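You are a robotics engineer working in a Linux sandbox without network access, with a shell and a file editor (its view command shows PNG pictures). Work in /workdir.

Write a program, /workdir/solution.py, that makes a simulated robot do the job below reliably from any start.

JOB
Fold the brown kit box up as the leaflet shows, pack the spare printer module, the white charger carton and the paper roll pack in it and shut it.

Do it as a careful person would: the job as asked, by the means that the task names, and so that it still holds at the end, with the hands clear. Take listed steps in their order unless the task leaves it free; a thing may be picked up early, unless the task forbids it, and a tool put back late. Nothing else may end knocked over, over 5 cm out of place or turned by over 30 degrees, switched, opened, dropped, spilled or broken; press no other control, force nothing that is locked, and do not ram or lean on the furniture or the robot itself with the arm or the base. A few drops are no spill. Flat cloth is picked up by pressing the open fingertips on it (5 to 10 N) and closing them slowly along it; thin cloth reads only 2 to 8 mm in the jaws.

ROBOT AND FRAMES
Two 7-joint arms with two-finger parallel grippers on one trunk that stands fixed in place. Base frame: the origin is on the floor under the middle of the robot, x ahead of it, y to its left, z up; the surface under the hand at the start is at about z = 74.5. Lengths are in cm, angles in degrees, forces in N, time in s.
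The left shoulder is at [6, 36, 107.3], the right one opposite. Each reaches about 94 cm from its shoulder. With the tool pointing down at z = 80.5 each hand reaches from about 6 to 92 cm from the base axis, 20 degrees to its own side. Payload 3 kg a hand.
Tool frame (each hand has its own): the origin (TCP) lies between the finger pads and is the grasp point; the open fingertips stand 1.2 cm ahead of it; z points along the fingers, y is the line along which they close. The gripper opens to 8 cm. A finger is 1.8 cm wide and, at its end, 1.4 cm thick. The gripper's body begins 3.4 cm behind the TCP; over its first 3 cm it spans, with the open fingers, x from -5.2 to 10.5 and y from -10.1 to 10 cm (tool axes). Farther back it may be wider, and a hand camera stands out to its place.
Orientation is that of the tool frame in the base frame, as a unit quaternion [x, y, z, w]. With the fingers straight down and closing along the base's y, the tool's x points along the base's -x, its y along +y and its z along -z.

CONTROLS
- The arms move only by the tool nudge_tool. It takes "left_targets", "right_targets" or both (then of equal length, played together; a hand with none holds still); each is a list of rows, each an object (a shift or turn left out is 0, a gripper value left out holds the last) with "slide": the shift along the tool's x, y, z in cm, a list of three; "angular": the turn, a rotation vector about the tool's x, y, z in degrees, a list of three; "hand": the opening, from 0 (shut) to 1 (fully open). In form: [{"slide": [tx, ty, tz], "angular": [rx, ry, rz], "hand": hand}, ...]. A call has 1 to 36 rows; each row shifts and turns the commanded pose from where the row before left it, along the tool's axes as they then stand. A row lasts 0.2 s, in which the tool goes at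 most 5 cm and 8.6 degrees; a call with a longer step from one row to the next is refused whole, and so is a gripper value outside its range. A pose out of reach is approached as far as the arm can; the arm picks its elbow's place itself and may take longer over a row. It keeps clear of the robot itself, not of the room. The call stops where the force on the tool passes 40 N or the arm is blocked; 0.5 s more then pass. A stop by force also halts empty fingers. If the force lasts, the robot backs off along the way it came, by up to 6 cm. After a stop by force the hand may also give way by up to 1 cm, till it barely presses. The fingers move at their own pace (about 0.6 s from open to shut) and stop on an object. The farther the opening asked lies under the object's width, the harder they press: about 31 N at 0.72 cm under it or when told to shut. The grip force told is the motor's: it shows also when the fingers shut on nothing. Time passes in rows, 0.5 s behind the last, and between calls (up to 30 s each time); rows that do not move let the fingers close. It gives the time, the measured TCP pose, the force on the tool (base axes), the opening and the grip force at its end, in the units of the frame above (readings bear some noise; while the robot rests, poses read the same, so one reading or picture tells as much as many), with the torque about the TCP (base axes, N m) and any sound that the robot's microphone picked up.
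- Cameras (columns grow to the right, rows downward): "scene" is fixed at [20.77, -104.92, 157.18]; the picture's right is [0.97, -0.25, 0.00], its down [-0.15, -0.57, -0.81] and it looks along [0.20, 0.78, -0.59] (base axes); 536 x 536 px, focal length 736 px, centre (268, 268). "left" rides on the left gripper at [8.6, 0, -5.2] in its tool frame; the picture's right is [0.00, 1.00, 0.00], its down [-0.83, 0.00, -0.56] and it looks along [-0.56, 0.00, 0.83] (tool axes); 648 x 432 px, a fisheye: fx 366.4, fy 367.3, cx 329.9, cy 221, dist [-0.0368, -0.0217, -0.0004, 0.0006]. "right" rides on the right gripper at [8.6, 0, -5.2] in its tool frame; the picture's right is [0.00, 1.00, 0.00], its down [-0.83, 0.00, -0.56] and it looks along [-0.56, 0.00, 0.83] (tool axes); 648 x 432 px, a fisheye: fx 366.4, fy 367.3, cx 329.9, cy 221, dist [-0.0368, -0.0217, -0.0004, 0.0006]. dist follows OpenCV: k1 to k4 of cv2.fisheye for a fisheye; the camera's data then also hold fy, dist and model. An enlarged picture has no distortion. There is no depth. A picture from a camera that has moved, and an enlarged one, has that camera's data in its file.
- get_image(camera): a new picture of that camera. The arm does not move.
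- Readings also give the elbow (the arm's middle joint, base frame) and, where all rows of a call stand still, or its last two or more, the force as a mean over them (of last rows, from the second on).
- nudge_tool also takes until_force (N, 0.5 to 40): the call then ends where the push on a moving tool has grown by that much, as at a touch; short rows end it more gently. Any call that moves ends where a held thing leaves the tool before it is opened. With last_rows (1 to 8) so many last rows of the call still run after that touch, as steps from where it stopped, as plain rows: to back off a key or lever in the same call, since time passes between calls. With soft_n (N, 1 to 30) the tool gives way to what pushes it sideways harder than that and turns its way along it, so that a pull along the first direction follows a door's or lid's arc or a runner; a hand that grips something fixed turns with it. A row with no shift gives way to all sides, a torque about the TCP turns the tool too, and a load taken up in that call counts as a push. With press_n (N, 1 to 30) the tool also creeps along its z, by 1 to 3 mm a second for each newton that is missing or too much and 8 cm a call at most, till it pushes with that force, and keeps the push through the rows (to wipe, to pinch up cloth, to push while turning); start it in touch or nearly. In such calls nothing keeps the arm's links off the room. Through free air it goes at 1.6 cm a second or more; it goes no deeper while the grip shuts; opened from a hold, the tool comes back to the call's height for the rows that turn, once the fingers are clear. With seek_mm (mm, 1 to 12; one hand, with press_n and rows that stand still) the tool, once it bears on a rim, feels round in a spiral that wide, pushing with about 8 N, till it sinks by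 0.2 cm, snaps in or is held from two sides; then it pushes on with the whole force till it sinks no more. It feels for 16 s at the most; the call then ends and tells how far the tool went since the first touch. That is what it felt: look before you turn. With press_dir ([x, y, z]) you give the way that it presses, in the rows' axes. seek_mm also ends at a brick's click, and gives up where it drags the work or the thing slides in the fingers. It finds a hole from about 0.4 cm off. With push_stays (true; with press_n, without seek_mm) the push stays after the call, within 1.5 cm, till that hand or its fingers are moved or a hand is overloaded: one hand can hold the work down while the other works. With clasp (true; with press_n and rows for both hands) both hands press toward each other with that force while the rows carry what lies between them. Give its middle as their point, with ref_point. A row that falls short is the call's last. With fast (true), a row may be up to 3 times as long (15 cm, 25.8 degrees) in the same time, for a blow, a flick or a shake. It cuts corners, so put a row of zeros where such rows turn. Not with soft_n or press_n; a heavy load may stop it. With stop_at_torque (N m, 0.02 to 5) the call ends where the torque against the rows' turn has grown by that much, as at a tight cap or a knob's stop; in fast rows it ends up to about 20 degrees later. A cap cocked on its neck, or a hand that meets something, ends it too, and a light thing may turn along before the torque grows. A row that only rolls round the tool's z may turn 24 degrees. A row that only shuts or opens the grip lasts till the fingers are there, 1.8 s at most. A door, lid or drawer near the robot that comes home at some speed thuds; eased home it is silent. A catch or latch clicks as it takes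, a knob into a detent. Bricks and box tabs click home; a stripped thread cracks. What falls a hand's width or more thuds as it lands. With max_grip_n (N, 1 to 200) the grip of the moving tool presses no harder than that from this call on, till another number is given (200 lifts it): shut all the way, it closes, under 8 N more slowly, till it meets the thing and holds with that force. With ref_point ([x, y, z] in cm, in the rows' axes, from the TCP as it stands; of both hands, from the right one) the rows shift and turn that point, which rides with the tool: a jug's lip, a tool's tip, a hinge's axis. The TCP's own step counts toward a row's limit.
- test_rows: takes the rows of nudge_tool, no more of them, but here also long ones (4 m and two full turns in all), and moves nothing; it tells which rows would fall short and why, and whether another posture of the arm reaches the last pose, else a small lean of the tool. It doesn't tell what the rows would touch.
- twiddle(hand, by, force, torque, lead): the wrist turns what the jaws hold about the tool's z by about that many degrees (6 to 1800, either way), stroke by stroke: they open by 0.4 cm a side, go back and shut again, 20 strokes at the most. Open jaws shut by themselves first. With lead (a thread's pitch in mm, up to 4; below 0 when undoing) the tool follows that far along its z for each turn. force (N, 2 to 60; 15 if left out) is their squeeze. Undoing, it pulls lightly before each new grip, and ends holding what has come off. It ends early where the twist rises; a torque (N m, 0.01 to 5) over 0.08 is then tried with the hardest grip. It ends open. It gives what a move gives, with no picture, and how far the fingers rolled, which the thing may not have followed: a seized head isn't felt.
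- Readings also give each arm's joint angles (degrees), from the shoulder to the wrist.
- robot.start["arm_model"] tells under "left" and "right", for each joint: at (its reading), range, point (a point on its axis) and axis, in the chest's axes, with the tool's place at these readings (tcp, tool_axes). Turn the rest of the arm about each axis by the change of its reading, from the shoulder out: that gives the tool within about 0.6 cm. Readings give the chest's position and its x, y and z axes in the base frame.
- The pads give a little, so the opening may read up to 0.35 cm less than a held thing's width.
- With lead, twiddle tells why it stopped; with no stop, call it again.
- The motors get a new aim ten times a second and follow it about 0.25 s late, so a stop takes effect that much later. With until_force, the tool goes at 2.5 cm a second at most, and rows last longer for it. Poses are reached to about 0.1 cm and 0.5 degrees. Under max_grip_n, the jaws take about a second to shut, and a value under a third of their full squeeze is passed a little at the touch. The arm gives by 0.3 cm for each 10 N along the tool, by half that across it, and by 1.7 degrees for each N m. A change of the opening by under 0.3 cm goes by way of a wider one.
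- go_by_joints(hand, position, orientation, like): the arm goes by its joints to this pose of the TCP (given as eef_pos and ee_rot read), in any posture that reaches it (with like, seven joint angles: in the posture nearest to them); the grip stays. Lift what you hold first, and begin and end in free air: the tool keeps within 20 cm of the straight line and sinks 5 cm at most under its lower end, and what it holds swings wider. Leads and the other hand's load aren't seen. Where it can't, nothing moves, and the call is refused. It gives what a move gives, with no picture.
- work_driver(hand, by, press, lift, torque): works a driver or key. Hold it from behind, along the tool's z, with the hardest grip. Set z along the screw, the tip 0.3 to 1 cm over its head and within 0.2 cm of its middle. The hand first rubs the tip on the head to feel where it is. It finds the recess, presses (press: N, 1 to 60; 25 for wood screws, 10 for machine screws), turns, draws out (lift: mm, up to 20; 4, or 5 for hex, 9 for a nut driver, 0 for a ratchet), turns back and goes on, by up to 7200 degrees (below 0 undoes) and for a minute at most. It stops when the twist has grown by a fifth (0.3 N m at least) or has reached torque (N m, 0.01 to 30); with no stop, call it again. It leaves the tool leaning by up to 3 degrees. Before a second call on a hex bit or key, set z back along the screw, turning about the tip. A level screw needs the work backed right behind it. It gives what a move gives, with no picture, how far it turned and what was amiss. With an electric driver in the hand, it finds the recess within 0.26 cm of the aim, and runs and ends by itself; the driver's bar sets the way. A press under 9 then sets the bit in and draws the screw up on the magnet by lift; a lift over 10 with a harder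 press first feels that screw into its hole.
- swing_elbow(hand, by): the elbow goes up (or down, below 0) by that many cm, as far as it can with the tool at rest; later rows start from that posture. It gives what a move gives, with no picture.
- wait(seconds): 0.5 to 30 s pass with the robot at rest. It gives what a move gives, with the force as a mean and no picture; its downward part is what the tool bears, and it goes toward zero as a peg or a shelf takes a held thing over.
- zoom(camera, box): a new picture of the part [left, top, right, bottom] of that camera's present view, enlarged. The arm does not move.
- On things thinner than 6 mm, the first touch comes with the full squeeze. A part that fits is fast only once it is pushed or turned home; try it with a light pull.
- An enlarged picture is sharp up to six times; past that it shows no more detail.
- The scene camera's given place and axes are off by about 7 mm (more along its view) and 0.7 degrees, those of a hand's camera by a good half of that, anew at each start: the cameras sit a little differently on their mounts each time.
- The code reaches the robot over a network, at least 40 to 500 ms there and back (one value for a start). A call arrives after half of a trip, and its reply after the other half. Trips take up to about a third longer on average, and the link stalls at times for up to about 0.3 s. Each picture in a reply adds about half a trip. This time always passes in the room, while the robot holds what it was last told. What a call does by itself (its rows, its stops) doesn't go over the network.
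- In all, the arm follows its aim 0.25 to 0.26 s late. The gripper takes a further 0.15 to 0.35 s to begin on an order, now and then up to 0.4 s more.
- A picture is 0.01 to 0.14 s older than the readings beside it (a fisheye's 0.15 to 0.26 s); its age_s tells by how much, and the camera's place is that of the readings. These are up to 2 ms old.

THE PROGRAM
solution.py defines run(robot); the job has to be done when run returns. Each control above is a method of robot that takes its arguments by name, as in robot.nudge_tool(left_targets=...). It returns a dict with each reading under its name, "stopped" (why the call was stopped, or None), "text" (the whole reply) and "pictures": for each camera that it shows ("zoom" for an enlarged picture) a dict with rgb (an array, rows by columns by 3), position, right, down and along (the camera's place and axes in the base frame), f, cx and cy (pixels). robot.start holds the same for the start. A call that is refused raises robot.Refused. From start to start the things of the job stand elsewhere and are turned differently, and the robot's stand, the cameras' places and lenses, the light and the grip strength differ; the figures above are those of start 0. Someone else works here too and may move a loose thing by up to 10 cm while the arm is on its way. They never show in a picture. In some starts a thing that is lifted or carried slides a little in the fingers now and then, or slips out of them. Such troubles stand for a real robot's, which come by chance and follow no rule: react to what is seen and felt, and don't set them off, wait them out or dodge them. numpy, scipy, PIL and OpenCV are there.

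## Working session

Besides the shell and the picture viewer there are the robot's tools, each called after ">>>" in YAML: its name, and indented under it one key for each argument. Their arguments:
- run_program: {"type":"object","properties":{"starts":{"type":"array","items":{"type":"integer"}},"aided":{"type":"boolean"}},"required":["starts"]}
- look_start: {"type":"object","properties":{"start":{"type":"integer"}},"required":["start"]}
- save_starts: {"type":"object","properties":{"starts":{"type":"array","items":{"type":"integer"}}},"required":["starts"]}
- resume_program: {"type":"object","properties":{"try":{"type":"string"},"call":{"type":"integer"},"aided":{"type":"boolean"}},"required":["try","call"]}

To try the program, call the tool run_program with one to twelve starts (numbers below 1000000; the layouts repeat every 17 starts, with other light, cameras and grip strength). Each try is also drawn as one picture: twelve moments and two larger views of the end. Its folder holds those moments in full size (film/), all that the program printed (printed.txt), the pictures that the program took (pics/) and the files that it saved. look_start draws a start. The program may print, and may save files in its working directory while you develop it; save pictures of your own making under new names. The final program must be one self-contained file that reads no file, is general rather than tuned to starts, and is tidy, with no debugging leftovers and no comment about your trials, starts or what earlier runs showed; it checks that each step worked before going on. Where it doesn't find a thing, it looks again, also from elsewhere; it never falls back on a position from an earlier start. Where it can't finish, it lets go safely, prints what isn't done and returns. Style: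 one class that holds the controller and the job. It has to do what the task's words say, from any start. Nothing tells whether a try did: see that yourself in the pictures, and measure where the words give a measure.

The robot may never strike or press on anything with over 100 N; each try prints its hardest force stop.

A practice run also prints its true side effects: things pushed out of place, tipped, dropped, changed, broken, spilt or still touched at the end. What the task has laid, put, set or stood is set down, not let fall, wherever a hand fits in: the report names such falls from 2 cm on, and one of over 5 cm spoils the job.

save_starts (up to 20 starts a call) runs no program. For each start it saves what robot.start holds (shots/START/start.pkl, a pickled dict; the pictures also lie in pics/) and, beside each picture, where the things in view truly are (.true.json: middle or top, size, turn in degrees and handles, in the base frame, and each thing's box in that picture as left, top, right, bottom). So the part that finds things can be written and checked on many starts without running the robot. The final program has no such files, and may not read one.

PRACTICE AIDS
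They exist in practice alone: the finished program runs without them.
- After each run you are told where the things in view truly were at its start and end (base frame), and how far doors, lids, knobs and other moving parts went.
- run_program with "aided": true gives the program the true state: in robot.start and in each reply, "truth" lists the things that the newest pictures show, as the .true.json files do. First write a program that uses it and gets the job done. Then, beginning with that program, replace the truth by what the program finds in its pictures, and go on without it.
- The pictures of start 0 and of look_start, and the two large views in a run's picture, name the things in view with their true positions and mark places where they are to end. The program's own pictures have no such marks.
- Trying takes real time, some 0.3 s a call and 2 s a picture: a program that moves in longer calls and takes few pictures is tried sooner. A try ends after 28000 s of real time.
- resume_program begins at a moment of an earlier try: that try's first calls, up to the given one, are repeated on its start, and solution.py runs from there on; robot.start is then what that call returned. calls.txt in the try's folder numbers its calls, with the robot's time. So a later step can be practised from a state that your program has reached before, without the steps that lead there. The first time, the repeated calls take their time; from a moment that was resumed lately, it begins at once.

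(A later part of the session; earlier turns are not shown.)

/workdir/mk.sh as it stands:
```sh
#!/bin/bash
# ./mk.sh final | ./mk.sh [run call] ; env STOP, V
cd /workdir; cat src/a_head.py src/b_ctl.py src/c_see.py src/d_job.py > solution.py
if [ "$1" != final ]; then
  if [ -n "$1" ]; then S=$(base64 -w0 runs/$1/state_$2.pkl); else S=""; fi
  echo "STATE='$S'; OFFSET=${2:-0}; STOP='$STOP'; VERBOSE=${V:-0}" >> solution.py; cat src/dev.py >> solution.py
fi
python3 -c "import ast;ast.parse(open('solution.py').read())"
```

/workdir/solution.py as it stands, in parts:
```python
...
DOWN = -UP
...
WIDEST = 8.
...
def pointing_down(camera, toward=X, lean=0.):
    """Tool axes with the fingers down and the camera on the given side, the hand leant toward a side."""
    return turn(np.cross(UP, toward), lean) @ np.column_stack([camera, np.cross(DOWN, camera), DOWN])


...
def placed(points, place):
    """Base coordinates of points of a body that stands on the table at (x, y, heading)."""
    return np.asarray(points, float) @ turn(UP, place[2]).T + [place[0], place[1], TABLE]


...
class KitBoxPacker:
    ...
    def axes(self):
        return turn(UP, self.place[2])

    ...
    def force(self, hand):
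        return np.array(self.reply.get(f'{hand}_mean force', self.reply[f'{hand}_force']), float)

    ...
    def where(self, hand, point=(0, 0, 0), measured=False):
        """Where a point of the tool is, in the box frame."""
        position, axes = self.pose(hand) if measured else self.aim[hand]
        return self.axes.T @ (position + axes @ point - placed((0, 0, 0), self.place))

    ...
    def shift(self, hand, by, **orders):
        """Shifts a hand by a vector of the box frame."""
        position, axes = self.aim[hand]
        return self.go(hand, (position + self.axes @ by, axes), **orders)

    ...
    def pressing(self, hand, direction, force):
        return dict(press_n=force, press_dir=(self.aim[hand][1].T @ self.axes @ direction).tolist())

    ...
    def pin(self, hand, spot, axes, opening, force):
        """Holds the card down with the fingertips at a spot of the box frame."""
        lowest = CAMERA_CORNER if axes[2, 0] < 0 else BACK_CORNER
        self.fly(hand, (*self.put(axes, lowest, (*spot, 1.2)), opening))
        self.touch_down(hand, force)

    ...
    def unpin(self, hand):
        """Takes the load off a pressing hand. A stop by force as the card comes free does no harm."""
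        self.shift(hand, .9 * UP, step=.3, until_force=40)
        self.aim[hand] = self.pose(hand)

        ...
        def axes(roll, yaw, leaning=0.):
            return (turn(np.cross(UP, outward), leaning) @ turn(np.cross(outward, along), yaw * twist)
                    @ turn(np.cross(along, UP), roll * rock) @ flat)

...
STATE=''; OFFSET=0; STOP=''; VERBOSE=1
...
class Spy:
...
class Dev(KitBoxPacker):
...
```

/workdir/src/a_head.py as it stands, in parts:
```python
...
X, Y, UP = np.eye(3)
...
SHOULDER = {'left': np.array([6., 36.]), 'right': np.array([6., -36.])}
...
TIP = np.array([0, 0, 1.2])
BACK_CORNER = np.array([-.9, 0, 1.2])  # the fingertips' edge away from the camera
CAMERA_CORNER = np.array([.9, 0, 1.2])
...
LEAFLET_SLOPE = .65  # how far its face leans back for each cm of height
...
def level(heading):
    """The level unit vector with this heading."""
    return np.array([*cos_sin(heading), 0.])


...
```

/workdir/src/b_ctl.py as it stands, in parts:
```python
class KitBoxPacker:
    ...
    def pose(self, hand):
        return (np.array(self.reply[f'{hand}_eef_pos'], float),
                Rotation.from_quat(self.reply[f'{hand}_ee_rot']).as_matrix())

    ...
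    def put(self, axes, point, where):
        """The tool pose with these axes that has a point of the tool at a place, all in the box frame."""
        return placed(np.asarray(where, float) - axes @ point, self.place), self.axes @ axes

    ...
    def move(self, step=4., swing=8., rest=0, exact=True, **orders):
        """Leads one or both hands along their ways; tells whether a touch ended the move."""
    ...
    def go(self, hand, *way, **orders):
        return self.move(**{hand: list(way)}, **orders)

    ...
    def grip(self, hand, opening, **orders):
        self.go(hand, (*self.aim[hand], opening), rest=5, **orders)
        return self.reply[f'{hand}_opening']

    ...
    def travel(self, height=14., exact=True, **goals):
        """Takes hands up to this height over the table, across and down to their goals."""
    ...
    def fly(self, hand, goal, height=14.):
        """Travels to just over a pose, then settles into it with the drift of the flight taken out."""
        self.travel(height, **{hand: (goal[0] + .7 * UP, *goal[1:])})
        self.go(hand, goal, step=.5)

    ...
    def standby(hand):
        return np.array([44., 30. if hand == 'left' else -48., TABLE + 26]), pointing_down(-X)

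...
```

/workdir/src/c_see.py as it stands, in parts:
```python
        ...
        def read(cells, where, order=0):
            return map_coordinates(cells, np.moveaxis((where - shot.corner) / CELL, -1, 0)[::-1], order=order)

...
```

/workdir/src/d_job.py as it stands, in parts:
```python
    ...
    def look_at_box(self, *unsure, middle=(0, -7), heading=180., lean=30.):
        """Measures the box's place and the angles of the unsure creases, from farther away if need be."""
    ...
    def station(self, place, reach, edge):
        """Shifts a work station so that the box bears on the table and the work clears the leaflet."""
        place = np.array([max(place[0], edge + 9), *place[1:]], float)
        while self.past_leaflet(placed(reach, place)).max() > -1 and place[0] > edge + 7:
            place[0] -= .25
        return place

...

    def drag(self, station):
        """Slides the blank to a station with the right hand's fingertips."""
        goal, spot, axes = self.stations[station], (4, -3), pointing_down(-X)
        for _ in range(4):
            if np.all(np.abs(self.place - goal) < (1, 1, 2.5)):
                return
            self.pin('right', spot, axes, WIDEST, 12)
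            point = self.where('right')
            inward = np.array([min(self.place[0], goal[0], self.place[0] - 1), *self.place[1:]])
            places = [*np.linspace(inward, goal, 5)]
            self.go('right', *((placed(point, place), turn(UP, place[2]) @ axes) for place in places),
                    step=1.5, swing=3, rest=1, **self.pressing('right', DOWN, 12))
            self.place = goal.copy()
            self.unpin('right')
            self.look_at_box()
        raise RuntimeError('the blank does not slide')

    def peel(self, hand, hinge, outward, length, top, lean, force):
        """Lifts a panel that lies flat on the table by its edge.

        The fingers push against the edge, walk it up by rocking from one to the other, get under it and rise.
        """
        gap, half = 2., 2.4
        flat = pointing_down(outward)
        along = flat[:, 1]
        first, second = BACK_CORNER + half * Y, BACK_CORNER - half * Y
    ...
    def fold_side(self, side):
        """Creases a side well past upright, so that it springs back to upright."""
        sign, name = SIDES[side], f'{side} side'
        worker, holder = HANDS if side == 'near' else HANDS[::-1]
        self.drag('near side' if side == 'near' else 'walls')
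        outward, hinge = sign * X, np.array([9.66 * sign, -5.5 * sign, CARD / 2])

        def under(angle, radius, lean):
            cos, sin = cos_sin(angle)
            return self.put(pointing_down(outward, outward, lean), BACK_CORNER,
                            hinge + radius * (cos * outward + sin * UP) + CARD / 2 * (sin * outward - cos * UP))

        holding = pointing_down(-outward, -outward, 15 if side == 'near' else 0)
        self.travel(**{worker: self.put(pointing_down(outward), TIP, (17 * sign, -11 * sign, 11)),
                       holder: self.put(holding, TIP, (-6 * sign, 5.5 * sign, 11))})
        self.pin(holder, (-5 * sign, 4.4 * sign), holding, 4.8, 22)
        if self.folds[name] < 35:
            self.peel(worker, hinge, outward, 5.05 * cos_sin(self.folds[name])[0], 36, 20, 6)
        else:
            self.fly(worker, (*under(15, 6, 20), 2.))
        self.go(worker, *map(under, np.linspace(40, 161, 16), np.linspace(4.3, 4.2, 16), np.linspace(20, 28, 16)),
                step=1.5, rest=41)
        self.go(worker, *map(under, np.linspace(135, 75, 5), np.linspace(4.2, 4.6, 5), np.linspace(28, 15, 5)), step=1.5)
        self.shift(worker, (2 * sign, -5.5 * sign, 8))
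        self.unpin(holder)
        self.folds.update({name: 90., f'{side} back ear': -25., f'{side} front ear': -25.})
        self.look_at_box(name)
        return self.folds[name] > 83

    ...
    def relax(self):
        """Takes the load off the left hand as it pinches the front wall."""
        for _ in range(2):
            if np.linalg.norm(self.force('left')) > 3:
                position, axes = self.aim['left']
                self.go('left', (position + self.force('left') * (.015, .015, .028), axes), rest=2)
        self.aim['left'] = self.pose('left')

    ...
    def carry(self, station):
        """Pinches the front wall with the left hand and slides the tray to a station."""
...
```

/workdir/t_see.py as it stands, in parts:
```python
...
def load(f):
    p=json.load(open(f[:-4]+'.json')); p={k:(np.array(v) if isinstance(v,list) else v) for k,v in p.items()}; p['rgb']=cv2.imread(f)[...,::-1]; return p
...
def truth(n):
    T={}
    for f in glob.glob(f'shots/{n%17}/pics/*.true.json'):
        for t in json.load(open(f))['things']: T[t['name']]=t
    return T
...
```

```bash
cd /workdir && sed -n 330,640p src/d_job.py
```

```text
        self.fly('left', astride(15.5, 7.2, 20), 13.)
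        self.go('left', *(astride(*stage) for stage in (
            (11, 8, 20), (8, 8.4, 20), (6.5, 7.7, 20), (5.2, 6.6, 20), (4.3, 5.4, 20), (4.1, 4.2, 12), (4, 2.8, 5),
            (3.9, 1.1, 0))), step=.7, rest=1)
        for gap in (3.2, 2.2, 1.4):
            self.go('left', astride(8.2 - gap, 1.1, 0, gap), step=.3, rest=3)
        self.go('left', astride(7.55, 1.1, 0, 0), rest=4, max_grip_n=200)
        if self.reply['left_opening'] > .6:
            for _ in range(3):
                if self.clicks < clicks + 2:
                    self.go('left', astride(7.6, 1.3, -2, 3.), rest=3, max_grip_n=200)
                    self.go('left', astride(7.6, 1.3, -2, 0), rest=6)
                    self.stay('left', 14, **self.pressing('left', DOWN, 27))
                    self.stay('left', 10, max_grip_n=15, **self.pressing('left', DOWN, 25))
        self.grip('left', 3.2, max_grip_n=200)
        self.shift('left', 8 * UP)
        self.unpin('right')
        self.folds.update({'front wall': 90., 'wall top': 85., 'inner wall': 95.})
        self.look_at_box('front wall')
        return self.clicks > clicks and self.folds['front wall'] > 80

    def fold_back_ear(self, side):
        sign, name = SIDES[side], f'{side} back ear'

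        def pose_at(angle, clearance=0.):
            mirror = np.array([sign, -1, 1])
            facing = np.clip(angle, 80, 120) if side == 'near' else 85
            cos, sin = cos_sin(angle - facing)
            return self.put(pointing_down(level(facing) * mirror * sign), TIP, mirror * (
                (9.66, 7.55, 2.6) + 3.6 * level(angle + 90) + (.14 + .9 * cos + 2.1 * abs(sin) + clearance) * level(angle)))

        if side == 'near':
            self.drag('walls')
            self.pin('right', (6, -27), pointing_down(-X, X, 15), 5.6, 14)
            self.swing_ear('left', pose_at, 3.3)
            self.shift('left', 7 * UP)
            self.unpin('right')
        else:
            self.carry('walls')
            self.bear_down()
            self.swing_ear('right', pose_at, 3.3)
        self.folds[name] = 87.
        self.look_at_box(name, middle=(0, -13))
        return self.folds[name] > 60

    # ------------------------------------------------------------------ holding the tray

    def relax(self):
        """Takes the load off the left hand as it pinches the front wall."""
        for _ in range(2):
            if np.linalg.norm(self.force('left')) > 3:
                position, axes = self.aim['left']
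                self.go('left', (position + self.force('left') * (.015, .015, .028), axes), rest=2)
        self.aim['left'] = self.pose('left')

    def release_front(self):
        self.relax()
        self.grip('left', 3.2)
        self.holding = False

    def carry(self, station):
        """Pinches the front wall with the left hand and slides the tray to a station."""
        if not self.holding:
            self.travel(right=self.standby('right'))
            self.fly('left', (*self.put(pointing_down(-X), TIP, (-5, 7.55, 2)), 3.6), 9.)
            self.holding = True
            if not .6 < self.grip('left', 0, max_grip_n=200) < 1.3:
                raise RuntimeError('the front wall was not between the fingers')
        self.relax()
        goal = self.stations[station]
        if np.any(np.abs(self.place - goal) > (1, 1, 2.5)):
            point, axes = self.where('left'), self.axes.T @ self.aim['left'][1]
            self.place = goal.copy()
            self.go('left', self.put(axes, np.zeros(3), point + .1 * UP), step=1.5, swing=3, rest=2)
            self.look_at_box(middle=(0, -13))
            self.relax()

    def bear_down(self, force=22):
        self.stay('left', 8, push_stays=True, **self.pressing('left', DOWN, force))

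    def tip_tray(self, angle):
        """Tips the pinched tray about its front edge, so that the lid leaves the table; gives the level pose."""
        self.relax()
        point, axes = self.where('left') + .1 * UP, self.axes.T @ self.aim['left'][1]
        tilt, edge = turn(-X, angle), 8 * Y
        self.go('left', self.put(tilt @ axes, np.zeros(3), edge + tilt @ (point - edge)), swing=2, rest=2)
        return self.put(axes, np.zeros(3), point)

    # ------------------------------------------------------------------ the lid

    def behind_lid(self, wall, lid, distance, lean, up_finger=0.):
        """The right hand's pose behind the lid, at a distance from its crease, for angles of wall and lid."""
        axes, normal = pointing_down(-Y, -Y, lean), upright(270 - wall - lid)
        point, proud = (BACK_CORNER - up_finger * UP, 0.) if up_finger else (TIP, .9 * abs(axes[:, 0] @ normal))
        return self.put(axes, point, (3, -7.88, CARD / 2) + 5.17 * upright(180 - wall)
                        + distance * upright(180 - wall - lid) + (CARD / 2 + proud) * normal)

    def get_under_lid(self, edge):
        """Gets the right hand under the lid's edge, this far from its crease, and raises it halfway."""
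        level_pose = self.tip_tray(9)
        position, axes = self.behind_lid(9, 5, edge, 35, 2.6)
        self.fly('right', (position - 4.5 * self.axes @ Y, axes, 2.4))
        self.go('right', (position, axes), step=1, rest=1)
        self.go('left', level_pose, swing=2, rest=2)
        self.bear_down()
        self.go('right', *(self.behind_lid(wall, .65 * wall, edge, 35, 2.6) for wall in (15, 24, 33)),
                *(self.behind_lid(wall, .65 * wall, edge - 3, 35) for wall in (42, 51, 60)), step=1.5, rest=1)

    def fold_back_wall(self):
        """Raises the back wall against the ears, then lays the lid out again for its wings and flap."""
        self.carry('far wing')
        self.get_under_lid(19.1)
        self.go('right', self.behind_lid(72, 36, 9, 42), self.behind_lid(86, 38, 6.5, 45), step=1, rest=6)
        raised = np.linalg.norm(self.force('right')) > 1.2
        self.go('right', *(self.behind_lid(*stage) for stage in ((72, 36, 9, 42), (55, 30, 13, 38), (32, 18, 17, 40))),
                step=2)
        self.shift('right', -5 * Y)
        arc = [self.put(pointing_down(-X), TIP, (0, -7.88, CARD) + 19 * upright(180 - angle))
               for angle in (76, 60, 45, 30, 15, 1.5)]
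        self.fly('right', (*arc[0], 0), 27.)
        self.go('right', *arc[1:], step=1.5, rest=8)
        self.shift('right', 9 * UP, step=2)
        self.folds.update({'back wall': 2., 'lid': 6.})
        self.look_at_box(middle=(0, -13))
        return raised

    def pinch_over(self, crease, outward, camera, height):
        """Bends a panel of the lid by shutting the leaning jaws on its edge and rolling them over."""
        def jaws(lean, z=height, out=0.):
            return self.put(turn(-X, 10) @ pointing_down(camera, outward, lean), TIP + 2.2 * UP,
                            crease + z * UP + out * outward + .25 * Y)

        level_pose = self.tip_tray(7)
        self.fly('right', (*jaws(30, 8, 1.3), WIDEST))
        self.go('right', jaws(30, out=1.3), jaws(30), step=1, rest=1)
        self.grip('right', 0)
        self.go('right', *map(jaws, (15, 0, -15, -30)), swing=5, rest=1)
        self.go('right', jaws(0), jaws(15), (*jaws(15), 5.), swing=6, rest=3)
        self.go('left', level_pose, swing=2, rest=2)

    def fold_wing(self, side):
        """Creases a wing of the lid nearly flat, so that it springs back to square."""
        outward, name = SIDES[side] * X, f'{side} wing'
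        crease = 9.2 * outward - 22 * Y

        def ahead(out, z, lean):
            return self.fork(outward, -Y, 1, crease + out * outward + z * UP, lean, 5.)

        self.carry('far wing' if side == 'far' else 'lid')
        if self.folds[name] < 45:
            self.pinch_over(crease, outward, -Y, 2.)
        else:
            self.fly('right', ahead(3.8, 3, 0), 10.)
        self.bear_down(26)
        self.go('right', ahead(2.2, 3.8, 0), ahead(0, 3.8, -8), ahead(-2.2, 3.3, -10), step=.8, rest=1)
        self.go('right', ahead(-3.6, 2.2, -7), ahead(-4.4, 1.2, -4), step=.6, rest=15)
        self.go('right', ahead(-3.5, 3, -4), ahead(-1, 5, -4), ahead(.5, 7, 0), ahead(.5, 12, 0), step=1.5)
        self.folds[name] = 92.
        self.look_at_box(name, middle=(0, -16))
        return self.folds[name] > 85

    def fold_flap(self):
        """Creases the flap only part of the way: its spring against the front wall keeps the lid shut."""
        self.carry('lid')
        self.pinch_over(-27.85 * Y, -Y, -X, 3.)
        self.shift('right', 9 * UP, step=1.5)
        self.folds['flap'] = 62.
        self.look_at_box('flap', middle=(0, -16))
        return self.folds['flap'] > 35

    # ------------------------------------------------------------------ packing and shutting

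    def is_packed(self, name, shot):
        """Tells whether a thing lies in its place in the tray, and notes where it is."""
        wanted = placed((*THINGS[name].place, 0), self.place)
        place = self.find_thing(shot, name, near=wanted, floor=CARD)
        if place is None:
            return False
        self.things[name] = place
        askew = (place[2] - self.place[2] + 90) % 180 - 90
        return np.linalg.norm(place[:2] - wanted[:2]) < .9 and abs(askew) < 10

    def pack(self, name):
        thing = THINGS[name]
        if self.holding:
            self.release_front()
            self.look_at_box()
        self.look_at_thing(name)
        grasp = self.grasps(name)[0]
        self.pick(name, grasp, 6.4)
        tip = (thing.place[0] + thing.off, thing.place[1], CARD + thing.size[2] - thing.depth)
        self.set_down(name, grasp, self.put(pointing_down(-X), TIP, tip))
        self.things[name] = np.array([*placed((*thing.place, 0), self.place)[:2], self.place[2]])
        shot = self.look('left', self.place, 32)
        return self.locate(shot) and self.is_packed(name, shot)

    def shut(self):
        """Swings the lid over, tucks the flap in behind the front wall and presses the lid home."""
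        def on_flap(lid, flap, distance):
            return self.fork(Y, -X, 1, (-2, -7.88, 5.31) + 14.8 * upright(lid) + distance * upright(lid - flap)
                             + CARD / 2 * upright(lid - flap + 90), 27, 4.)

        self.carry('lid')
        if self.folds['back wall'] < 20:
            self.get_under_lid(14.8)
            self.go('right', self.behind_lid(42, 27, 11.8, 35), self.behind_lid(25, 15, 11.8, 45), step=2)
        else:
            position, axes = self.behind_lid(20, 15, 11.8, 45)
            self.fly('right', (position - 3 * self.axes @ Y, axes, 2.4), 24.)
        self.folds.update({'back wall': 40., 'lid': 35.})
        self.release_front()
        self.go('left', self.put(pointing_down(-X), CAMERA_CORNER, (-4, 7.5, 8)),
                (*self.put(pointing_down(Y, Y, 42), CAMERA_CORNER, (-4, 7.65, 7)), 1.6), step=2, rest=1)
        self.touch_down('left', 18)
        self.go('right', *(self.behind_lid(*stage) for stage in (
            (42, 27, 11.8, 35), (60, 36, 11.8, 35), (72, 36, 9, 42), (80, 38, 6.5, 45), (84, 48, 5, 45))), step=1, rest=1)
        self.unpin('left')
        self.shift('left', (0, 7, 3.5))
        self.go('right', self.behind_lid(84, 57, 5, 45), self.behind_lid(86, 65, 5, 45), step=.4, rest=1)
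        position, axes, gap = on_flap(45, 62, 3)
        self.go('left', (position + self.axes @ (0, 6, -1), axes, gap), (position + self.axes @ (0, 2, 0), axes), rest=1)
        self.aim['left'] = self.pose('left')
        self.go('left', *(on_flap(lid, 62, 3) for lid in (38, 31, 23)), step=1, rest=1)
        self.shift('right', (0, -.7, 1.2), step=.6)
        self.go('right', *(self.put(pointing_down(-Y, -Y, 30), BACK_CORNER, (3, y, z))
                           for y, z in ((-9.5, 7.5), (-9.5, 4.2), (-8.02, 4.2))), step=1, rest=1)
        self.go('left', *(on_flap(*stage) for stage in (
            (23, 80, 2.8), (22, 95, 2.6), (21, 106, 2.5), (17, 106, 2.5), (13, 105, 2.5))), step=.3, rest=2)
        rear = self.where('left', TIP - gap / 2 * Y)
        self.go('left', self.fork(Y, -X, -1, rear, 10, gap), self.fork(Y, -X, -1, rear - .8 * UP, -4, gap), swing=4, rest=1)
        self.shift('left', (5.1 - self.where('left', TIP)[2]) * UP, step=.3, until_force=10)
        self.shift('left', 4 * UP, step=.5)
        self.shift('right', -3 * Y, step=.5)
        self.folds.update({'back wall': 88., 'lid': 94., 'flap': 86.})
        self.look_at_box('lid', middle=(0, 3), heading=265., lean=5.)
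        return self.folds['lid'] > 84

    # ------------------------------------------------------------------ the job

    def steps(self):
        """The job in its order: what is to be done, the method, its arguments and the creases that it bends."""
        return [
            ('find the blank', self.survey, (), ()),
            ('clear the work area', self.clear_the_way, (), ()),
            *((f'fold the {side} side', self.fold_side, (side,), (f'{side} side',)) for side in SIDES),
            ('fold the front ears', self.fold_front_ears, (), ('near front ear', 'far front ear')),
            ('fold and lock the front wall', self.fold_front_wall, (), ('front wall',)),
            *((f'fold the {side} back ear', self.fold_back_ear, (side,), (f'{side} back ear',)) for side in SIDES),
            ('fold the back wall', self.fold_back_wall, (), ('back wall', 'lid')),
            ('fold the far wing', self.fold_wing, ('far',), ('far wing',)),
            ('fold the flap', self.fold_flap, (), ('flap',)),
            ('fold the near wing', self.fold_wing, ('near',), ('near wing',)),
            *((f'pack the {name}', self.pack, (name,), ()) for name in THINGS),
            ('shut the lid', self.shut, (), ('back wall', 'lid')),
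        ]

    def attempt(self, what, step, arguments, creases):
        """Does a step till its check is met; after a mishap it lets go and looks at the box anew."""
        for _ in range(4):
            try:
                if step(*arguments):
                    return True
                print(f'{what}: did not take')
            except (RuntimeError, self.robot.Refused) as trouble:
                print(f'{what}: {trouble}')
                self.recover(creases)
        return False

    def recover(self, creases):
        for _ in range(2):
            try:
                self.let_go()
                if self.stations:
                    self.look_at_box(*creases)
                return
            except (RuntimeError, self.robot.Refused) as trouble:
                print(f'while letting go: {trouble}')

    def work(self):
        steps = self.steps()
        while steps and self.attempt(*steps[0]):
            steps.pop(0)
        try:
            self.let_go()
        except (RuntimeError, self.robot.Refused) as trouble:
            print(f'while letting go: {trouble}')
        print(f'Not done: {"; ".join(step[0] for step in steps)}.' if steps else 'The box is folded, packed and shut.')


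def run(robot):
    KitBoxPacker(robot).work()
```

```bash
cd /workdir && cat runs/057_start12/printed.txt | cut -c1-400 | tail -20; sed -n 44,48p runs/057_start12/calls.txt | cut -c1-900
cat > exp.sh <<'EOF'
#!/bin/bash
# ./exp.sh run call file : dev build with an experiment appended
./mk.sh $1 $2; cat $3 >> solution.py
EOF
chmod +x exp.sh
cat > e1.py <<'EOF'
def run(robot):
    spy=Spy(robot); s=spy.owner=Dev(spy)
    state,_=pickle.loads(base64.b64decode(STATE)); s.__dict__.update(state)
    print(s.place, s.stations)
    s.pin('right',(4,-3),pointing_down(-X),WIDEST,4)
    def st(tag):
        b=spy.truth['brown kit box']
        print(tag, s.where('right',measured=True), s.axes.T@s.force('right'), 'box', s.axes.T@(b['centre']-placed((0,0,0),s.place)), round((b['yaw']-s.place[2])%360-180,1), s.reply['stopped'] and 'STOP')
    st('pin')
    for N in (4,8):
      for d in ((0,1,0),(-1,0,0)):
        for i in range(3):
            s.shift('right',np.array(d)*1.,step=.25,rest=0,until_force=40,**{}) if 0 else None
            try: s.shift('right',np.array(d)*1.,step=.25,**s.pressing('right',DOWN,N))
            except RuntimeError as e: print('stop')
            st(f'{N} {d}')
    s.unpin('right')
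EOF
./exp.sh 057_start12 41 e1.py
```

```text
#11 the blank  [-0.    0.04  0.32] 
#41  the work area  [-0.    0.04  0.32] 
fold the near side: stopped in row 5 (right hand): the force on the tool passed its limit at 40 N (the readings are from after the stop); the commanded pose is now the measured one
fold the near side: stopped in row 9 (right hand): the force on the tool passed its limit at 40 N (the readings are from after the stop); the commanded pose is now the measured one
fold the near side: stopped in row 6 (right hand): the force on the tool passed its limit at 40 N (the readings are from after the stop); the commanded pose is now the measured one
fold the near side: stopped in row 3 (right hand): the force on the tool passed its limit at 40 N (the readings are from after the stop); the commanded pose is now the measured one
#77 the near side FAILED [0.11 0.07 0.13] 1
Not done: fold the near side; fold the far side; fold the front ears; fold and lock the front wall; fold the near back ear; fold the far back ear; fold the back wall; fold the far wing; fold the flap; fold the near wing; pack the printer module; pack the charger carton; pack the paper roll pack; shut the lid.
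44 84.0 s nudge_tool
45 85.8 s nudge_tool
46 87.2 s nudge_tool
47 88.6 s nudge_tool
48 92.2 s nudge_tool
```

>>> resume_program:
  try: "057_start12"
  call: 41
  aided: true

```text
start 12: the program ran to its end; ended at 105 s after 17 calls; force stops 2, the hardest at 40 N; side effects: none; picture: runs/058_start12/film.png
truly, at the start (base frame, cm): brown kit box middle [44.4, -19.6, 74.6], turned -159.0 degrees; spare printer module middle [49.7, 20.7, 76.1], turned -163.0 degrees; brown kit box inside top [44.5, -19.8, 74.8], turned -159.0 degrees; white charger carton middle [46.7, 6.9, 75.9], turned 42.0 degrees; paper roll pack middle [33.2, 6.4, 76.0], turned -97.0 degrees; brown kit box left back ear middle [59.6, -24.9, 74.6], turned to 0.0 degrees (shut 90.0, open 0.0); brown kit box back wall middle [48.3, -29.4, 74.6], turned to -0.0 degrees (shut 90.0, open 0.0); brown kit box left lid wing middle [62.4, -34.9, 74.6], turned to 0.0 degrees (shut 90.0, open 0.0); brown kit box left side middle [55.8, -15.2, 74.6], turned to 0.0 degrees (shut 90.0, open 0.0); brown kit box lid middle [51.9, -38.7, 74.6], turned to 0.0 degrees (shut 90.0, open 0.0); leaflet middle [76.0, -12.1, 87.8], turned -71.0 degrees; brown kit box lid flap middle [55.3, -47.5, 74.6], turned to 0.0 degrees (shut 90.0, open 0.0); brown kit box right back ear middle [36.9, -33.8, 74.6], turned to 0.0 degrees (shut 90.0, open 0.0); brown kit box left front ear middle [52.0, -5.4, 74.6], turned to -0.0 degrees (shut 90.0, open 0.0); brown kit box right lid wing middle [41.6, -43.0, 74.6], turned to 0.0 degrees (shut 90.0, open 0.0); brown kit box inner wall middle [38.5, -4.6, 74.6], turned to -0.0 degrees (shut 90.0, open 0.0)
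truly, at the end (base frame, cm): brown kit box middle [43.2, -19.5, 74.6], turned -158.0 degrees; spare printer module middle [49.7, 20.7, 76.1], turned -163.0 degrees; brown kit box inside top [43.3, -19.6, 74.8], turned -158.0 degrees; white charger carton middle [59.9, 18.8, 75.9], turned 0.0 degrees; paper roll pack middle [33.2, 17.1, 76.0], turned -89.0 degrees; brown kit box front wall middle [39.3, -9.8, 74.7], turned to 0.0 degrees (shut 90.0, open 0.0); brown kit box right side middle [31.9, -24.1, 74.7], turned to 0.1 degrees (shut 90.0, open 0.0); brown kit box wall top middle [38.2, -7.1, 74.7], turned to 0.0 degrees (shut 90.0, open 0.0); brown kit box back wall middle [47.2, -29.2, 74.6], turned to 0.0 degrees (shut 90.0, open 0.0); brown kit box right front ear middle [28.0, -14.3, 74.7], turned to 0.0 degrees (shut 90.0, open 0.0); brown kit box left side middle [54.5, -14.9, 74.7], turned to 0.1 degrees (shut 90.0, open 0.0); brown kit box inner wall middle [37.1, -4.5, 74.7], turned to 0.0 degrees (shut 90.0, open 0.0); brown kit box right back ear middle [35.8, -33.7, 74.7], turned to 0.1 degrees (shut 90.0, open 0.0); brown kit box left front ear middle [50.6, -5.2, 74.7], turned to 0.0 degrees (shut 90.0, open 0.0); brown kit box left back ear middle [58.4, -24.6, 74.7], turned to 0.1 degrees (shut 90.0, open 0.0); brown kit box lid middle [50.9, -38.4, 74.7], turned to -0.0 degrees (shut 90.0, open 0.0)
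truly, parts that move: brown kit box left back ear turns from 90 (shut) to 0 (open) degrees: 0 at the start, 0 to 0.1 on the way, 0.1 at the end; brown kit box back wall turns from 90 (shut) to 0 (open) degrees: -0 at the start, -0 to -0 on the way, 0 at the end; brown kit box left lid wing turns from 90 (shut) to 0 (open) degrees: 0 at the start, 0 to 0 on the way, 0 at the end; brown kit box left side turns from 90 (shut) to 0 (open) degrees: 0 at the start, 0 to 0.1 on the way, 0.1 at the end; brown kit box lid turns from 90 (shut) to 0 (open) degrees: 0 at the start, 0 to 0 on the way, -0 at the end; brown kit box lid flap turns from 90 (shut) to 0 (open) degrees: 0 at the start, 0 to 0 on the way, 0 at the end; brown kit box right back ear turns from 90 (shut) to 0 (open) degrees: 0 at the start, 0 to 0.1 on the way, 0.1 at the end; brown kit box left front ear turns from 90 (shut) to 0 (open) degrees: -0 at the start, -0 to -0 on the way, 0 at the end
[ 44.4  -19.56  21.32] {'near side': array([ 42., -10.,  -5.]), 'walls': array([ 42., -16.,  -8.]), 'far wing': array([43., -8., -5.]), 'lid': array([48., -2., -5.])}
pin [ 3.19 -2.88  1.53] [-1.47 -0.13  3.96] box [-0.01 -0.04  0.1 ] -0.3 None
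4 (0, 1, 0) [ 3.2  -1.94  1.51] [-1.75 -3.39  3.1 ] box [-0.01 -0.04  0.1 ] -0.3 None
4 (0, 1, 0) [ 3.16 -0.86  1.52] [-0.38 -1.25  3.7 ] box [0.06 0.15 0.1 ] -0.3 None
4 (0, 1, 0) [3.17 0.12 1.53] [-0.17 -2.08  2.4 ] box [-0.03  0.18  0.1 ] 0.7 None
4 (-1, 0, 0) [2.23 0.17 1.53] [ 1.49 -0.58  3.  ] box [-0.13  0.22  0.1 ] 0.7 None
4 (-1, 0, 0) [1.23 0.15 1.55] [1.11 0.1  4.3 ] box [-0.22  0.26  0.1 ] 0.7 None
4 (-1, 0, 0) [0.25 0.16 1.56] [ 2.08 -0.17  1.8 ] box [-0.35  0.2   0.1 ] 0.7 None
stop
8 (0, 1, 0) [0.17 0.26 1.54] [-0.2  -0.24  0.  ] box [-0.35  0.2   0.1 ] 0.7 STOP
8 (0, 1, 0) [0.24 1.17 1.51] [-1.54 -4.23  6.3 ] box [-0.41  0.33  0.1 ] 0.7 None
stop
8 (0, 1, 0) [0.2  2.12 1.52] [-0.62  0.89  1.2 ] box [-0.33  0.51  0.1 ] 0.7 STOP
8 (-1, 0, 0) [-0.46  2.09  1.53] [ 5.52 -0.44  7.8 ] box [-0.56  0.49  0.1 ] 0.7 None
8 (-1, 0, 0) [-1.47  2.15  1.51] [ 6.13 -0.25  8.3 ] box [-0.78  0.47  0.1 ] 0.7 None
8 (-1, 0, 0) [-2.52  2.07  1.52] [3.95 0.5  9.1 ] box [-1.09  0.49  0.1 ] 0.7 None
```

```bash
cd /workdir
cat > t_lay.py <<'EOF'
import json,glob,numpy as np
exec(open('src/a_head.py').read())
np.set_printoptions(suppress=True,precision=1)
for s in range(17):
    T={}
    for f in glob.glob(f'shots/{s}/**/*.true.json',recursive=True):
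        d=json.load(open(f))
        for t in (d if isinstance(d,list) else d.get('things',d.get('truth'))): T[t['name']]=t
    b=T['brown kit box']; p=np.array([*b['centre'][:2],(b['yaw'])%360-180])
    l=T.get('leaflet'); 
    L=placed([(-10.4,15.1,0)],p)[0]; R=placed([(10.25,-28.8,0)],p)[0]
    n=level(l['yaw']+90); n*=np.sign(n[0]); c=np.array(l['centre']); foot=c-n*LEAFLET_SLOPE*(c[2]-74.5)
    al=np.array([-n[1],n[0],0])
    body=placed([(10.25+x,-28.8+y,4.7) for x in(-4.4,4.4) for y in(-10,10)]+[(10.25+6,-28.8+y,19) for y in (-6,6)],p)
    past=(body-foot)@n-LEAFLET_SLOPE*(body[:,2]-74.5)
    print(s,p,'L',L[:2],round(np.linalg.norm(L[:2]-SHOULDER['left'])),'R',R[:2],round(np.linalg.norm(R[:2]-SHOULDER['right'])),'past',past.max().round(1),'along',((body-foot)@al)[[2,3]],'lf',foot[:2],round(l['yaw']+90),l.get('size'))
EOF
python3 t_lay.py
```

```text
0 [42.  -9.6 -5. ] L [33.   6.3] 40 R [ 49.7 -39.2] 44 past -16.0 along [-30.6 -11.1] lf [ 66.4 -17.1] 7 [42.0, 19.3, 26.5]Traceback (most recent call last):
  File "/workdir/t_lay.py", line 12, in <module>
    n=level(l['yaw']+90); n*=np.sign(n[0]); c=np.array(l['centre']); foot=c-n*LEAFLET_SLOPE*(c[2]-74.5)
            ~^^^^^^^
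TypeError: 'NoneType' object is not subscriptable
```

```bash
cd /workdir && sed -i "s/    l=T.get('leaflet'); /    l=T.get('leaflet') or dict(yaw=-90,centre=[200,0,87])/" t_lay.py && python3 t_lay.py
```

```text
0 [42.  -9.6 -5. ] L [33.   6.3] 40 R [ 49.7 -39.2] 44 past -16.0 along [-30.6 -11.1] lf [ 66.4 -17.1] 7 [42.0, 19.3, 26.5]
1 [ 51.8 -21.7 -10. ] L [44.2 -5. ] 56 R [ 56.9 -51.8] 53 past -132.0 along [-62.5 -42.8] lf [191.9   0. ] 0 None
2 [ 48.6 -14.1 -13. ] L [41.9  3. ] 49 R [ 52.1 -44.5] 47 past -7.9 along [-29.9 -10.1] lf [ 64.4 -26. ] -5 [42.0, 19.3, 26.5]
3 [60.  -9.9 -5. ] L [51.  6.] 54 R [ 67.7 -39.5] 62 past -13.7 along [-34.7 -15.5] lf [ 80.1 -12.5] 12 [42.0, 19.3, 26.5]
4 [ 41.2 -12.5 -17. ] L [35.7  5. ] 43 R [ 42.6 -43. ] 37 past -21.9 along [-33.8 -15. ] lf [ 67.8 -18.8] 3 [42.0, 19.3, 26.5]
5 [ 48.4 -15.5   1. ] L [37.7 -0.6] 48 R [ 59.2 -44.1] 54 past -131.2 along [-54. -34.] lf [191.9   0. ] 0 None
6 [ 43.1 -12.7 -12. ] L [36.1  4.2] 44 R [ 47.1 -43. ] 42 past -141.4 along [-53.7 -34.1] lf [191.9   0. ] 0 None
7 [ 55.  -20.4 -27. ] L [52.6 -2.2] 60 R [ 51.1 -50.7] 47 past -135.4 along [-61.6 -43.8] lf [191.9   0. ] 0 None
8 [ 52.4 -18.3 -19. ] L [47.5 -0.6] 55 R [ 52.7 -48.9] 48 past -12.5 along [-37.  -17.1] lf [ 73.4 -26.5] -14 [42.0, 19.3, 26.5]
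9 [ 44.1 -21.1   0. ] L [33.7 -6. ] 50 R [ 54.4 -49.9] 50 past -18.2 along [-43.8 -23.8] lf [ 72.7 -15.4] 3 [42.0, 19.3, 26.5]
10 [ 38.9 -19.4 -10. ] L [31.3 -2.7] 46 R [ 44.  -49.5] 40 past -144.9 along [-60.2 -40.5] lf [191.9   0. ] 0 None
11 [ 55.3 -18.  -28. ] L [53.2  0.2] 59 R [ 50.8 -48.2] 46 past -135.5 along [-59.1 -41.5] lf [191.9   0. ] 0 None
12 [ 44.4 -19.6  21. ] L [29.3 -9.2] 51 R [ 64.3 -42.8] 59 past -10.7 along [-35.1 -15.1] lf [ 67.8 -14.9] 19 [42.0, 19.3, 26.5]
13 [ 44.2 -18.6  -9. ] L [36.3 -2.1] 49 R [ 49.8 -48.6] 46 past -5.6 along [-29.9 -10.2] lf [ 64.3 -31.5] -18 [42.0, 19.3, 26.5]
14 [47.6  1.4  9. ] L [35.  14.7] 36 R [ 62.2 -25.4] 57 past 0.3 along [-22.2  -3.1] lf [ 67.9 -12.2] -8 [42.0, 19.3, 26.5]
15 [ 48.7 -27.6  19. ] L [ 34.  -16.7] 60 R [ 67.8 -51.5] 64 past -119.7 along [-59.5 -40.6] lf [191.9   0. ] 0 None
16 [ 39.3 -15.5  -6. ] L [30.5  0.6] 43 R [ 46.5 -45.2] 42 past -22.0 along [-32.8 -13.1] lf [ 69.9 -21.3] 4 [42.0, 19.3, 26.5]
```

```bash
cd /workdir && python3 - <<'EOF'
s=open('src/d_job.py').read()
a=s.index("    def drag(self, station):"); b=s.index("    def peel(self")
new='''    def is_at(self, station):
        return np.all(np.abs(self.place - self.stations[station]) < (1, 1, 2.5))

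    def slide(self, station):
        """Brings the box to a station and lets go of it."""
        for _ in range(4):
            if self.is_at(station) or 8 < self.folds['near side'] < 65:
                return
            if self.folds['near side'] < 65:
                self.drag(station)
            else:
                self.carry(station)
                self.release()
                self.shift('left', 7 * UP)
        raise RuntimeError('the box does not slide to its station')

    def drag(self, station):
        """Slides the flat blank, caged between the shut fingers in two of its inner corners."""
        corners = {'left': (pointing_down(-X), BACK_CORNER, np.array([-9.35, 14.95, 0]), Y - X),
                   'right': (pointing_down(-X, -X, 12), CAMERA_CORNER, np.array([9.2, -28.65, 0]), X - Y)}

        def cage(play, height):
            return {hand: (*self.put(axes, edge, corner + play * away
                                     + (height + self.aim[hand][0][2] - self.pose(hand)[0][2]) * UP), 0)
                    for hand, (axes, edge, corner, away) in corners.items()}

        def lead(play, height, step):
            self.move(**{hand: [pose] for hand, pose in cage(play, height).items()}, step=step, swing=1.5, rest=1)

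        self.travel(**cage(.8, 1.2))
        for play, height in ((.8, .45), (.8, .16), (.15, .14)):
            lead(play, height, .3)
        way = self.stations[station] - self.place
        count = int(np.linalg.norm(way * (1, 1, .5)) / 5) + 1
        for _ in range(count):
            self.place = self.place + way / count
            lead(.15, .14, .8)
        lead(.8, .8, .4)
        self.look_at_box()

'''
s=s[:a]+new+s[b:]
s=s.replace("self.drag('near side' if side == 'near' else 'walls')","self.slide('near side' if side == 'near' else 'walls')").replace("self.drag('walls')","self.slide('walls')")
s=s.replace("release_front","release")
old=s[s.index("    def carry(self, station):"):s.index("    def bear_down")]
new='''    def carry(self, station):
        """Pinches the front wall, or before that is up the near side, and slides the box to a station."""
        if not self.holding:
            camera, spot = (-X, (-5, 7.55, 2)) if self.folds['inner wall'] > 80 else (Y, (-9.6, 0, 2))
            self.travel(right=self.standby('right'))
            self.fly('left', (*self.put(pointing_down(camera), TIP, spot), 3.6), 9.)
            self.holding = True
            if not (.6 < self.grip('left', 0, max_grip_n=200) < 1.3 or camera is Y):
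                raise RuntimeError('the front wall was not between the fingers')
        self.relax()
        if not self.is_at(station):
            point, axes = self.where('left'), self.axes.T @ self.aim['left'][1]
            self.place = self.stations[station].copy()
            self.go('left', self.put(axes, np.zeros(3), point + .1 * UP), step=1.5, swing=3, rest=2)
            self.look_at_box(middle=(0, -13))
            self.relax()

'''
s=s.replace(old,new)
s=s.replace('"""Takes the load off the left hand as it pinches the front wall."""','"""Takes the load off the left hand as it pinches a wall."""')
open('src/d_job.py','w').write(s)
s=open('src/b_ctl.py').read()
s=s.replace("release_front","release").replace("pinches the front wall","pinches a wall")
open('src/b_ctl.py','w').write(s)
EOF
V=1 ./mk.sh 057_start12 41
```

```text
(no output)
```

>>> resume_program:
  try: "057_start12"
  call: 41
  aided: true

```text
start 12: the program ran to its end; ended at 251 s after 80 calls; force stops 0; side effects: none; picture: runs/059_start12/film.png
truly, at the start (base frame, cm): brown kit box middle [44.4, -19.6, 74.6], turned -159.0 degrees; spare printer module middle [49.7, 20.7, 76.1], turned -163.0 degrees; brown kit box inside top [44.5, -19.8, 74.8], turned -159.0 degrees; white charger carton middle [46.7, 6.9, 75.9], turned 42.0 degrees; paper roll pack middle [33.2, 6.4, 76.0], turned -97.0 degrees; brown kit box left back ear middle [59.6, -24.9, 74.6], turned to 0.0 degrees (shut 90.0, open 0.0); brown kit box back wall middle [48.3, -29.4, 74.6], turned to -0.0 degrees (shut 90.0, open 0.0); brown kit box left lid wing middle [62.4, -34.9, 74.6], turned to 0.0 degrees (shut 90.0, open 0.0); brown kit box left side middle [55.8, -15.2,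 74.6], turned to 0.0 degrees (shut 90.0, open 0.0); brown kit box lid middle [51.9, -38.7, 74.6], turned to 0.0 degrees (shut 90.0, open 0.0); leaflet middle [76.0, -12.1, 87.8], turned -71.0 degrees; brown kit box lid flap middle [55.3, -47.5, 74.6], turned to 0.0 degrees (shut 90.0, open 0.0); brown kit box right back ear middle [36.9, -33.8, 74.6], turned to 0.0 degrees (shut 90.0, open 0.0); brown kit box left front ear middle [52.0, -5.4, 74.6], turned to -0.0 degrees (shut 90.0, open 0.0); brown kit box right lid wing middle [41.6, -43.0, 74.6], turned to 0.0 degrees (shut 90.0, open 0.0); brown kit box inner wall middle [38.5, -4.6, 74.6], turned to -0.0 degrees (shut 90.0, open 0.0)
truly, at the end (base frame, cm): brown kit box middle [42.5, -11.8, 74.6], turned 174.0 degrees; spare printer module middle [49.7, 20.7, 76.1], turned -163.0 degrees; brown kit box inside top [42.5, -12.0, 74.8], turned 174.0 degrees; white charger carton middle [59.9, 18.8, 75.9], turned 0.0 degrees; paper roll pack middle [33.2, 17.1, 76.0], turned -89.0 degrees; brown kit box lid flap middle [39.6, -41.6, 74.7], turned to 0.0 degrees (shut 90.0, open 0.0); brown kit box lid middle [40.5, -32.1, 74.6], turned to -0.0 degrees (shut 90.0, open 0.0); brown kit box left lid wing middle [51.6, -33.5, 74.7], turned to 0.2 degrees (shut 90.0, open 0.0); brown kit box right lid wing middle [29.4, -31.4, 74.7], turned to 0.1 degrees (shut 90.0, open 0.0); long card divider middle [44.8, -75.5, 77.0], turned 0.0 degrees; brown kit box inner wall middle [44.1, 4.3, 74.7], turned to 0.1 degrees (shut 90.0, open 0.0); brown kit box back wall middle [41.5, -22.2, 74.6], turned to 0.0 degrees (shut 90.0, open 0.0); brown kit box left back ear middle [53.6, -23.4, 74.7], turned to 0.1 degrees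 (shut 90.0, open 0.0); brown kit box right back ear middle [30.5, -20.7, 77.2], turned to -29.7 degrees (shut 90.0, open 0.0); brown kit box wall top middle [43.8, 1.5, 74.7], turned to -0.1 degrees (shut 90.0, open 0.0); short card divider middle [44.8, -80.0, 77.0], turned 0.0 degrees
truly, parts that move: brown kit box left back ear turns from 90 (shut) to 0 (open) degrees: 0 at the start, 0 to 0.1 on the way, 0.1 at the end; brown kit box back wall turns from 90 (shut) to 0 (open) degrees: -0 at the start, -0.5 to 0.1 on the way, 0 at the end; brown kit box left lid wing turns from 90 (shut) to 0 (open) degrees: 0 at the start, 0 to 0.2 on the way, 0.2 at the end; brown kit box left side turns from 90 (shut) to 0 (open) degrees: 0 at the start, 0 to 0.1 on the way, 0.1 at the end; brown kit box lid turns from 90 (shut) to 0 (open) degrees: 0 at the start, -0.1 to 0.1 on the way, -0 at the end; brown kit box lid flap turns from 90 (shut) to 0 (open) degrees: 0 at the start, 0 to 0.1 on the way, 0 at the end; brown kit box right back ear turns from 90 (shut) to 0 (open) degrees: 0 at the start, -55.8 to 0.1 on the way, -29.7 at the end; brown kit box left front ear turns from 90 (shut) to 0 (open) degrees: -0 at the start, -0 to 0.3 on the way, 0.3 at the end
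#80 the near side  [0.02 0.15 0.11] 92
fold the far side: a pose was out of reach
fold the far side: a pose was out of reach
fold the far side: a pose was out of reach
fold the far side: a pose was out of reach
#120 the far side FAILED [0.09 0.11 0.32] 51
Not done: fold the far side; fold the front ears; fold and lock the front wall; fold the near back ear; fold the far back ear; fold the back wall; fold the far wing; fold the flap; fold the near wing; pack the printer module; pack the charger carton; pack the paper roll pack; shut the lid.
```

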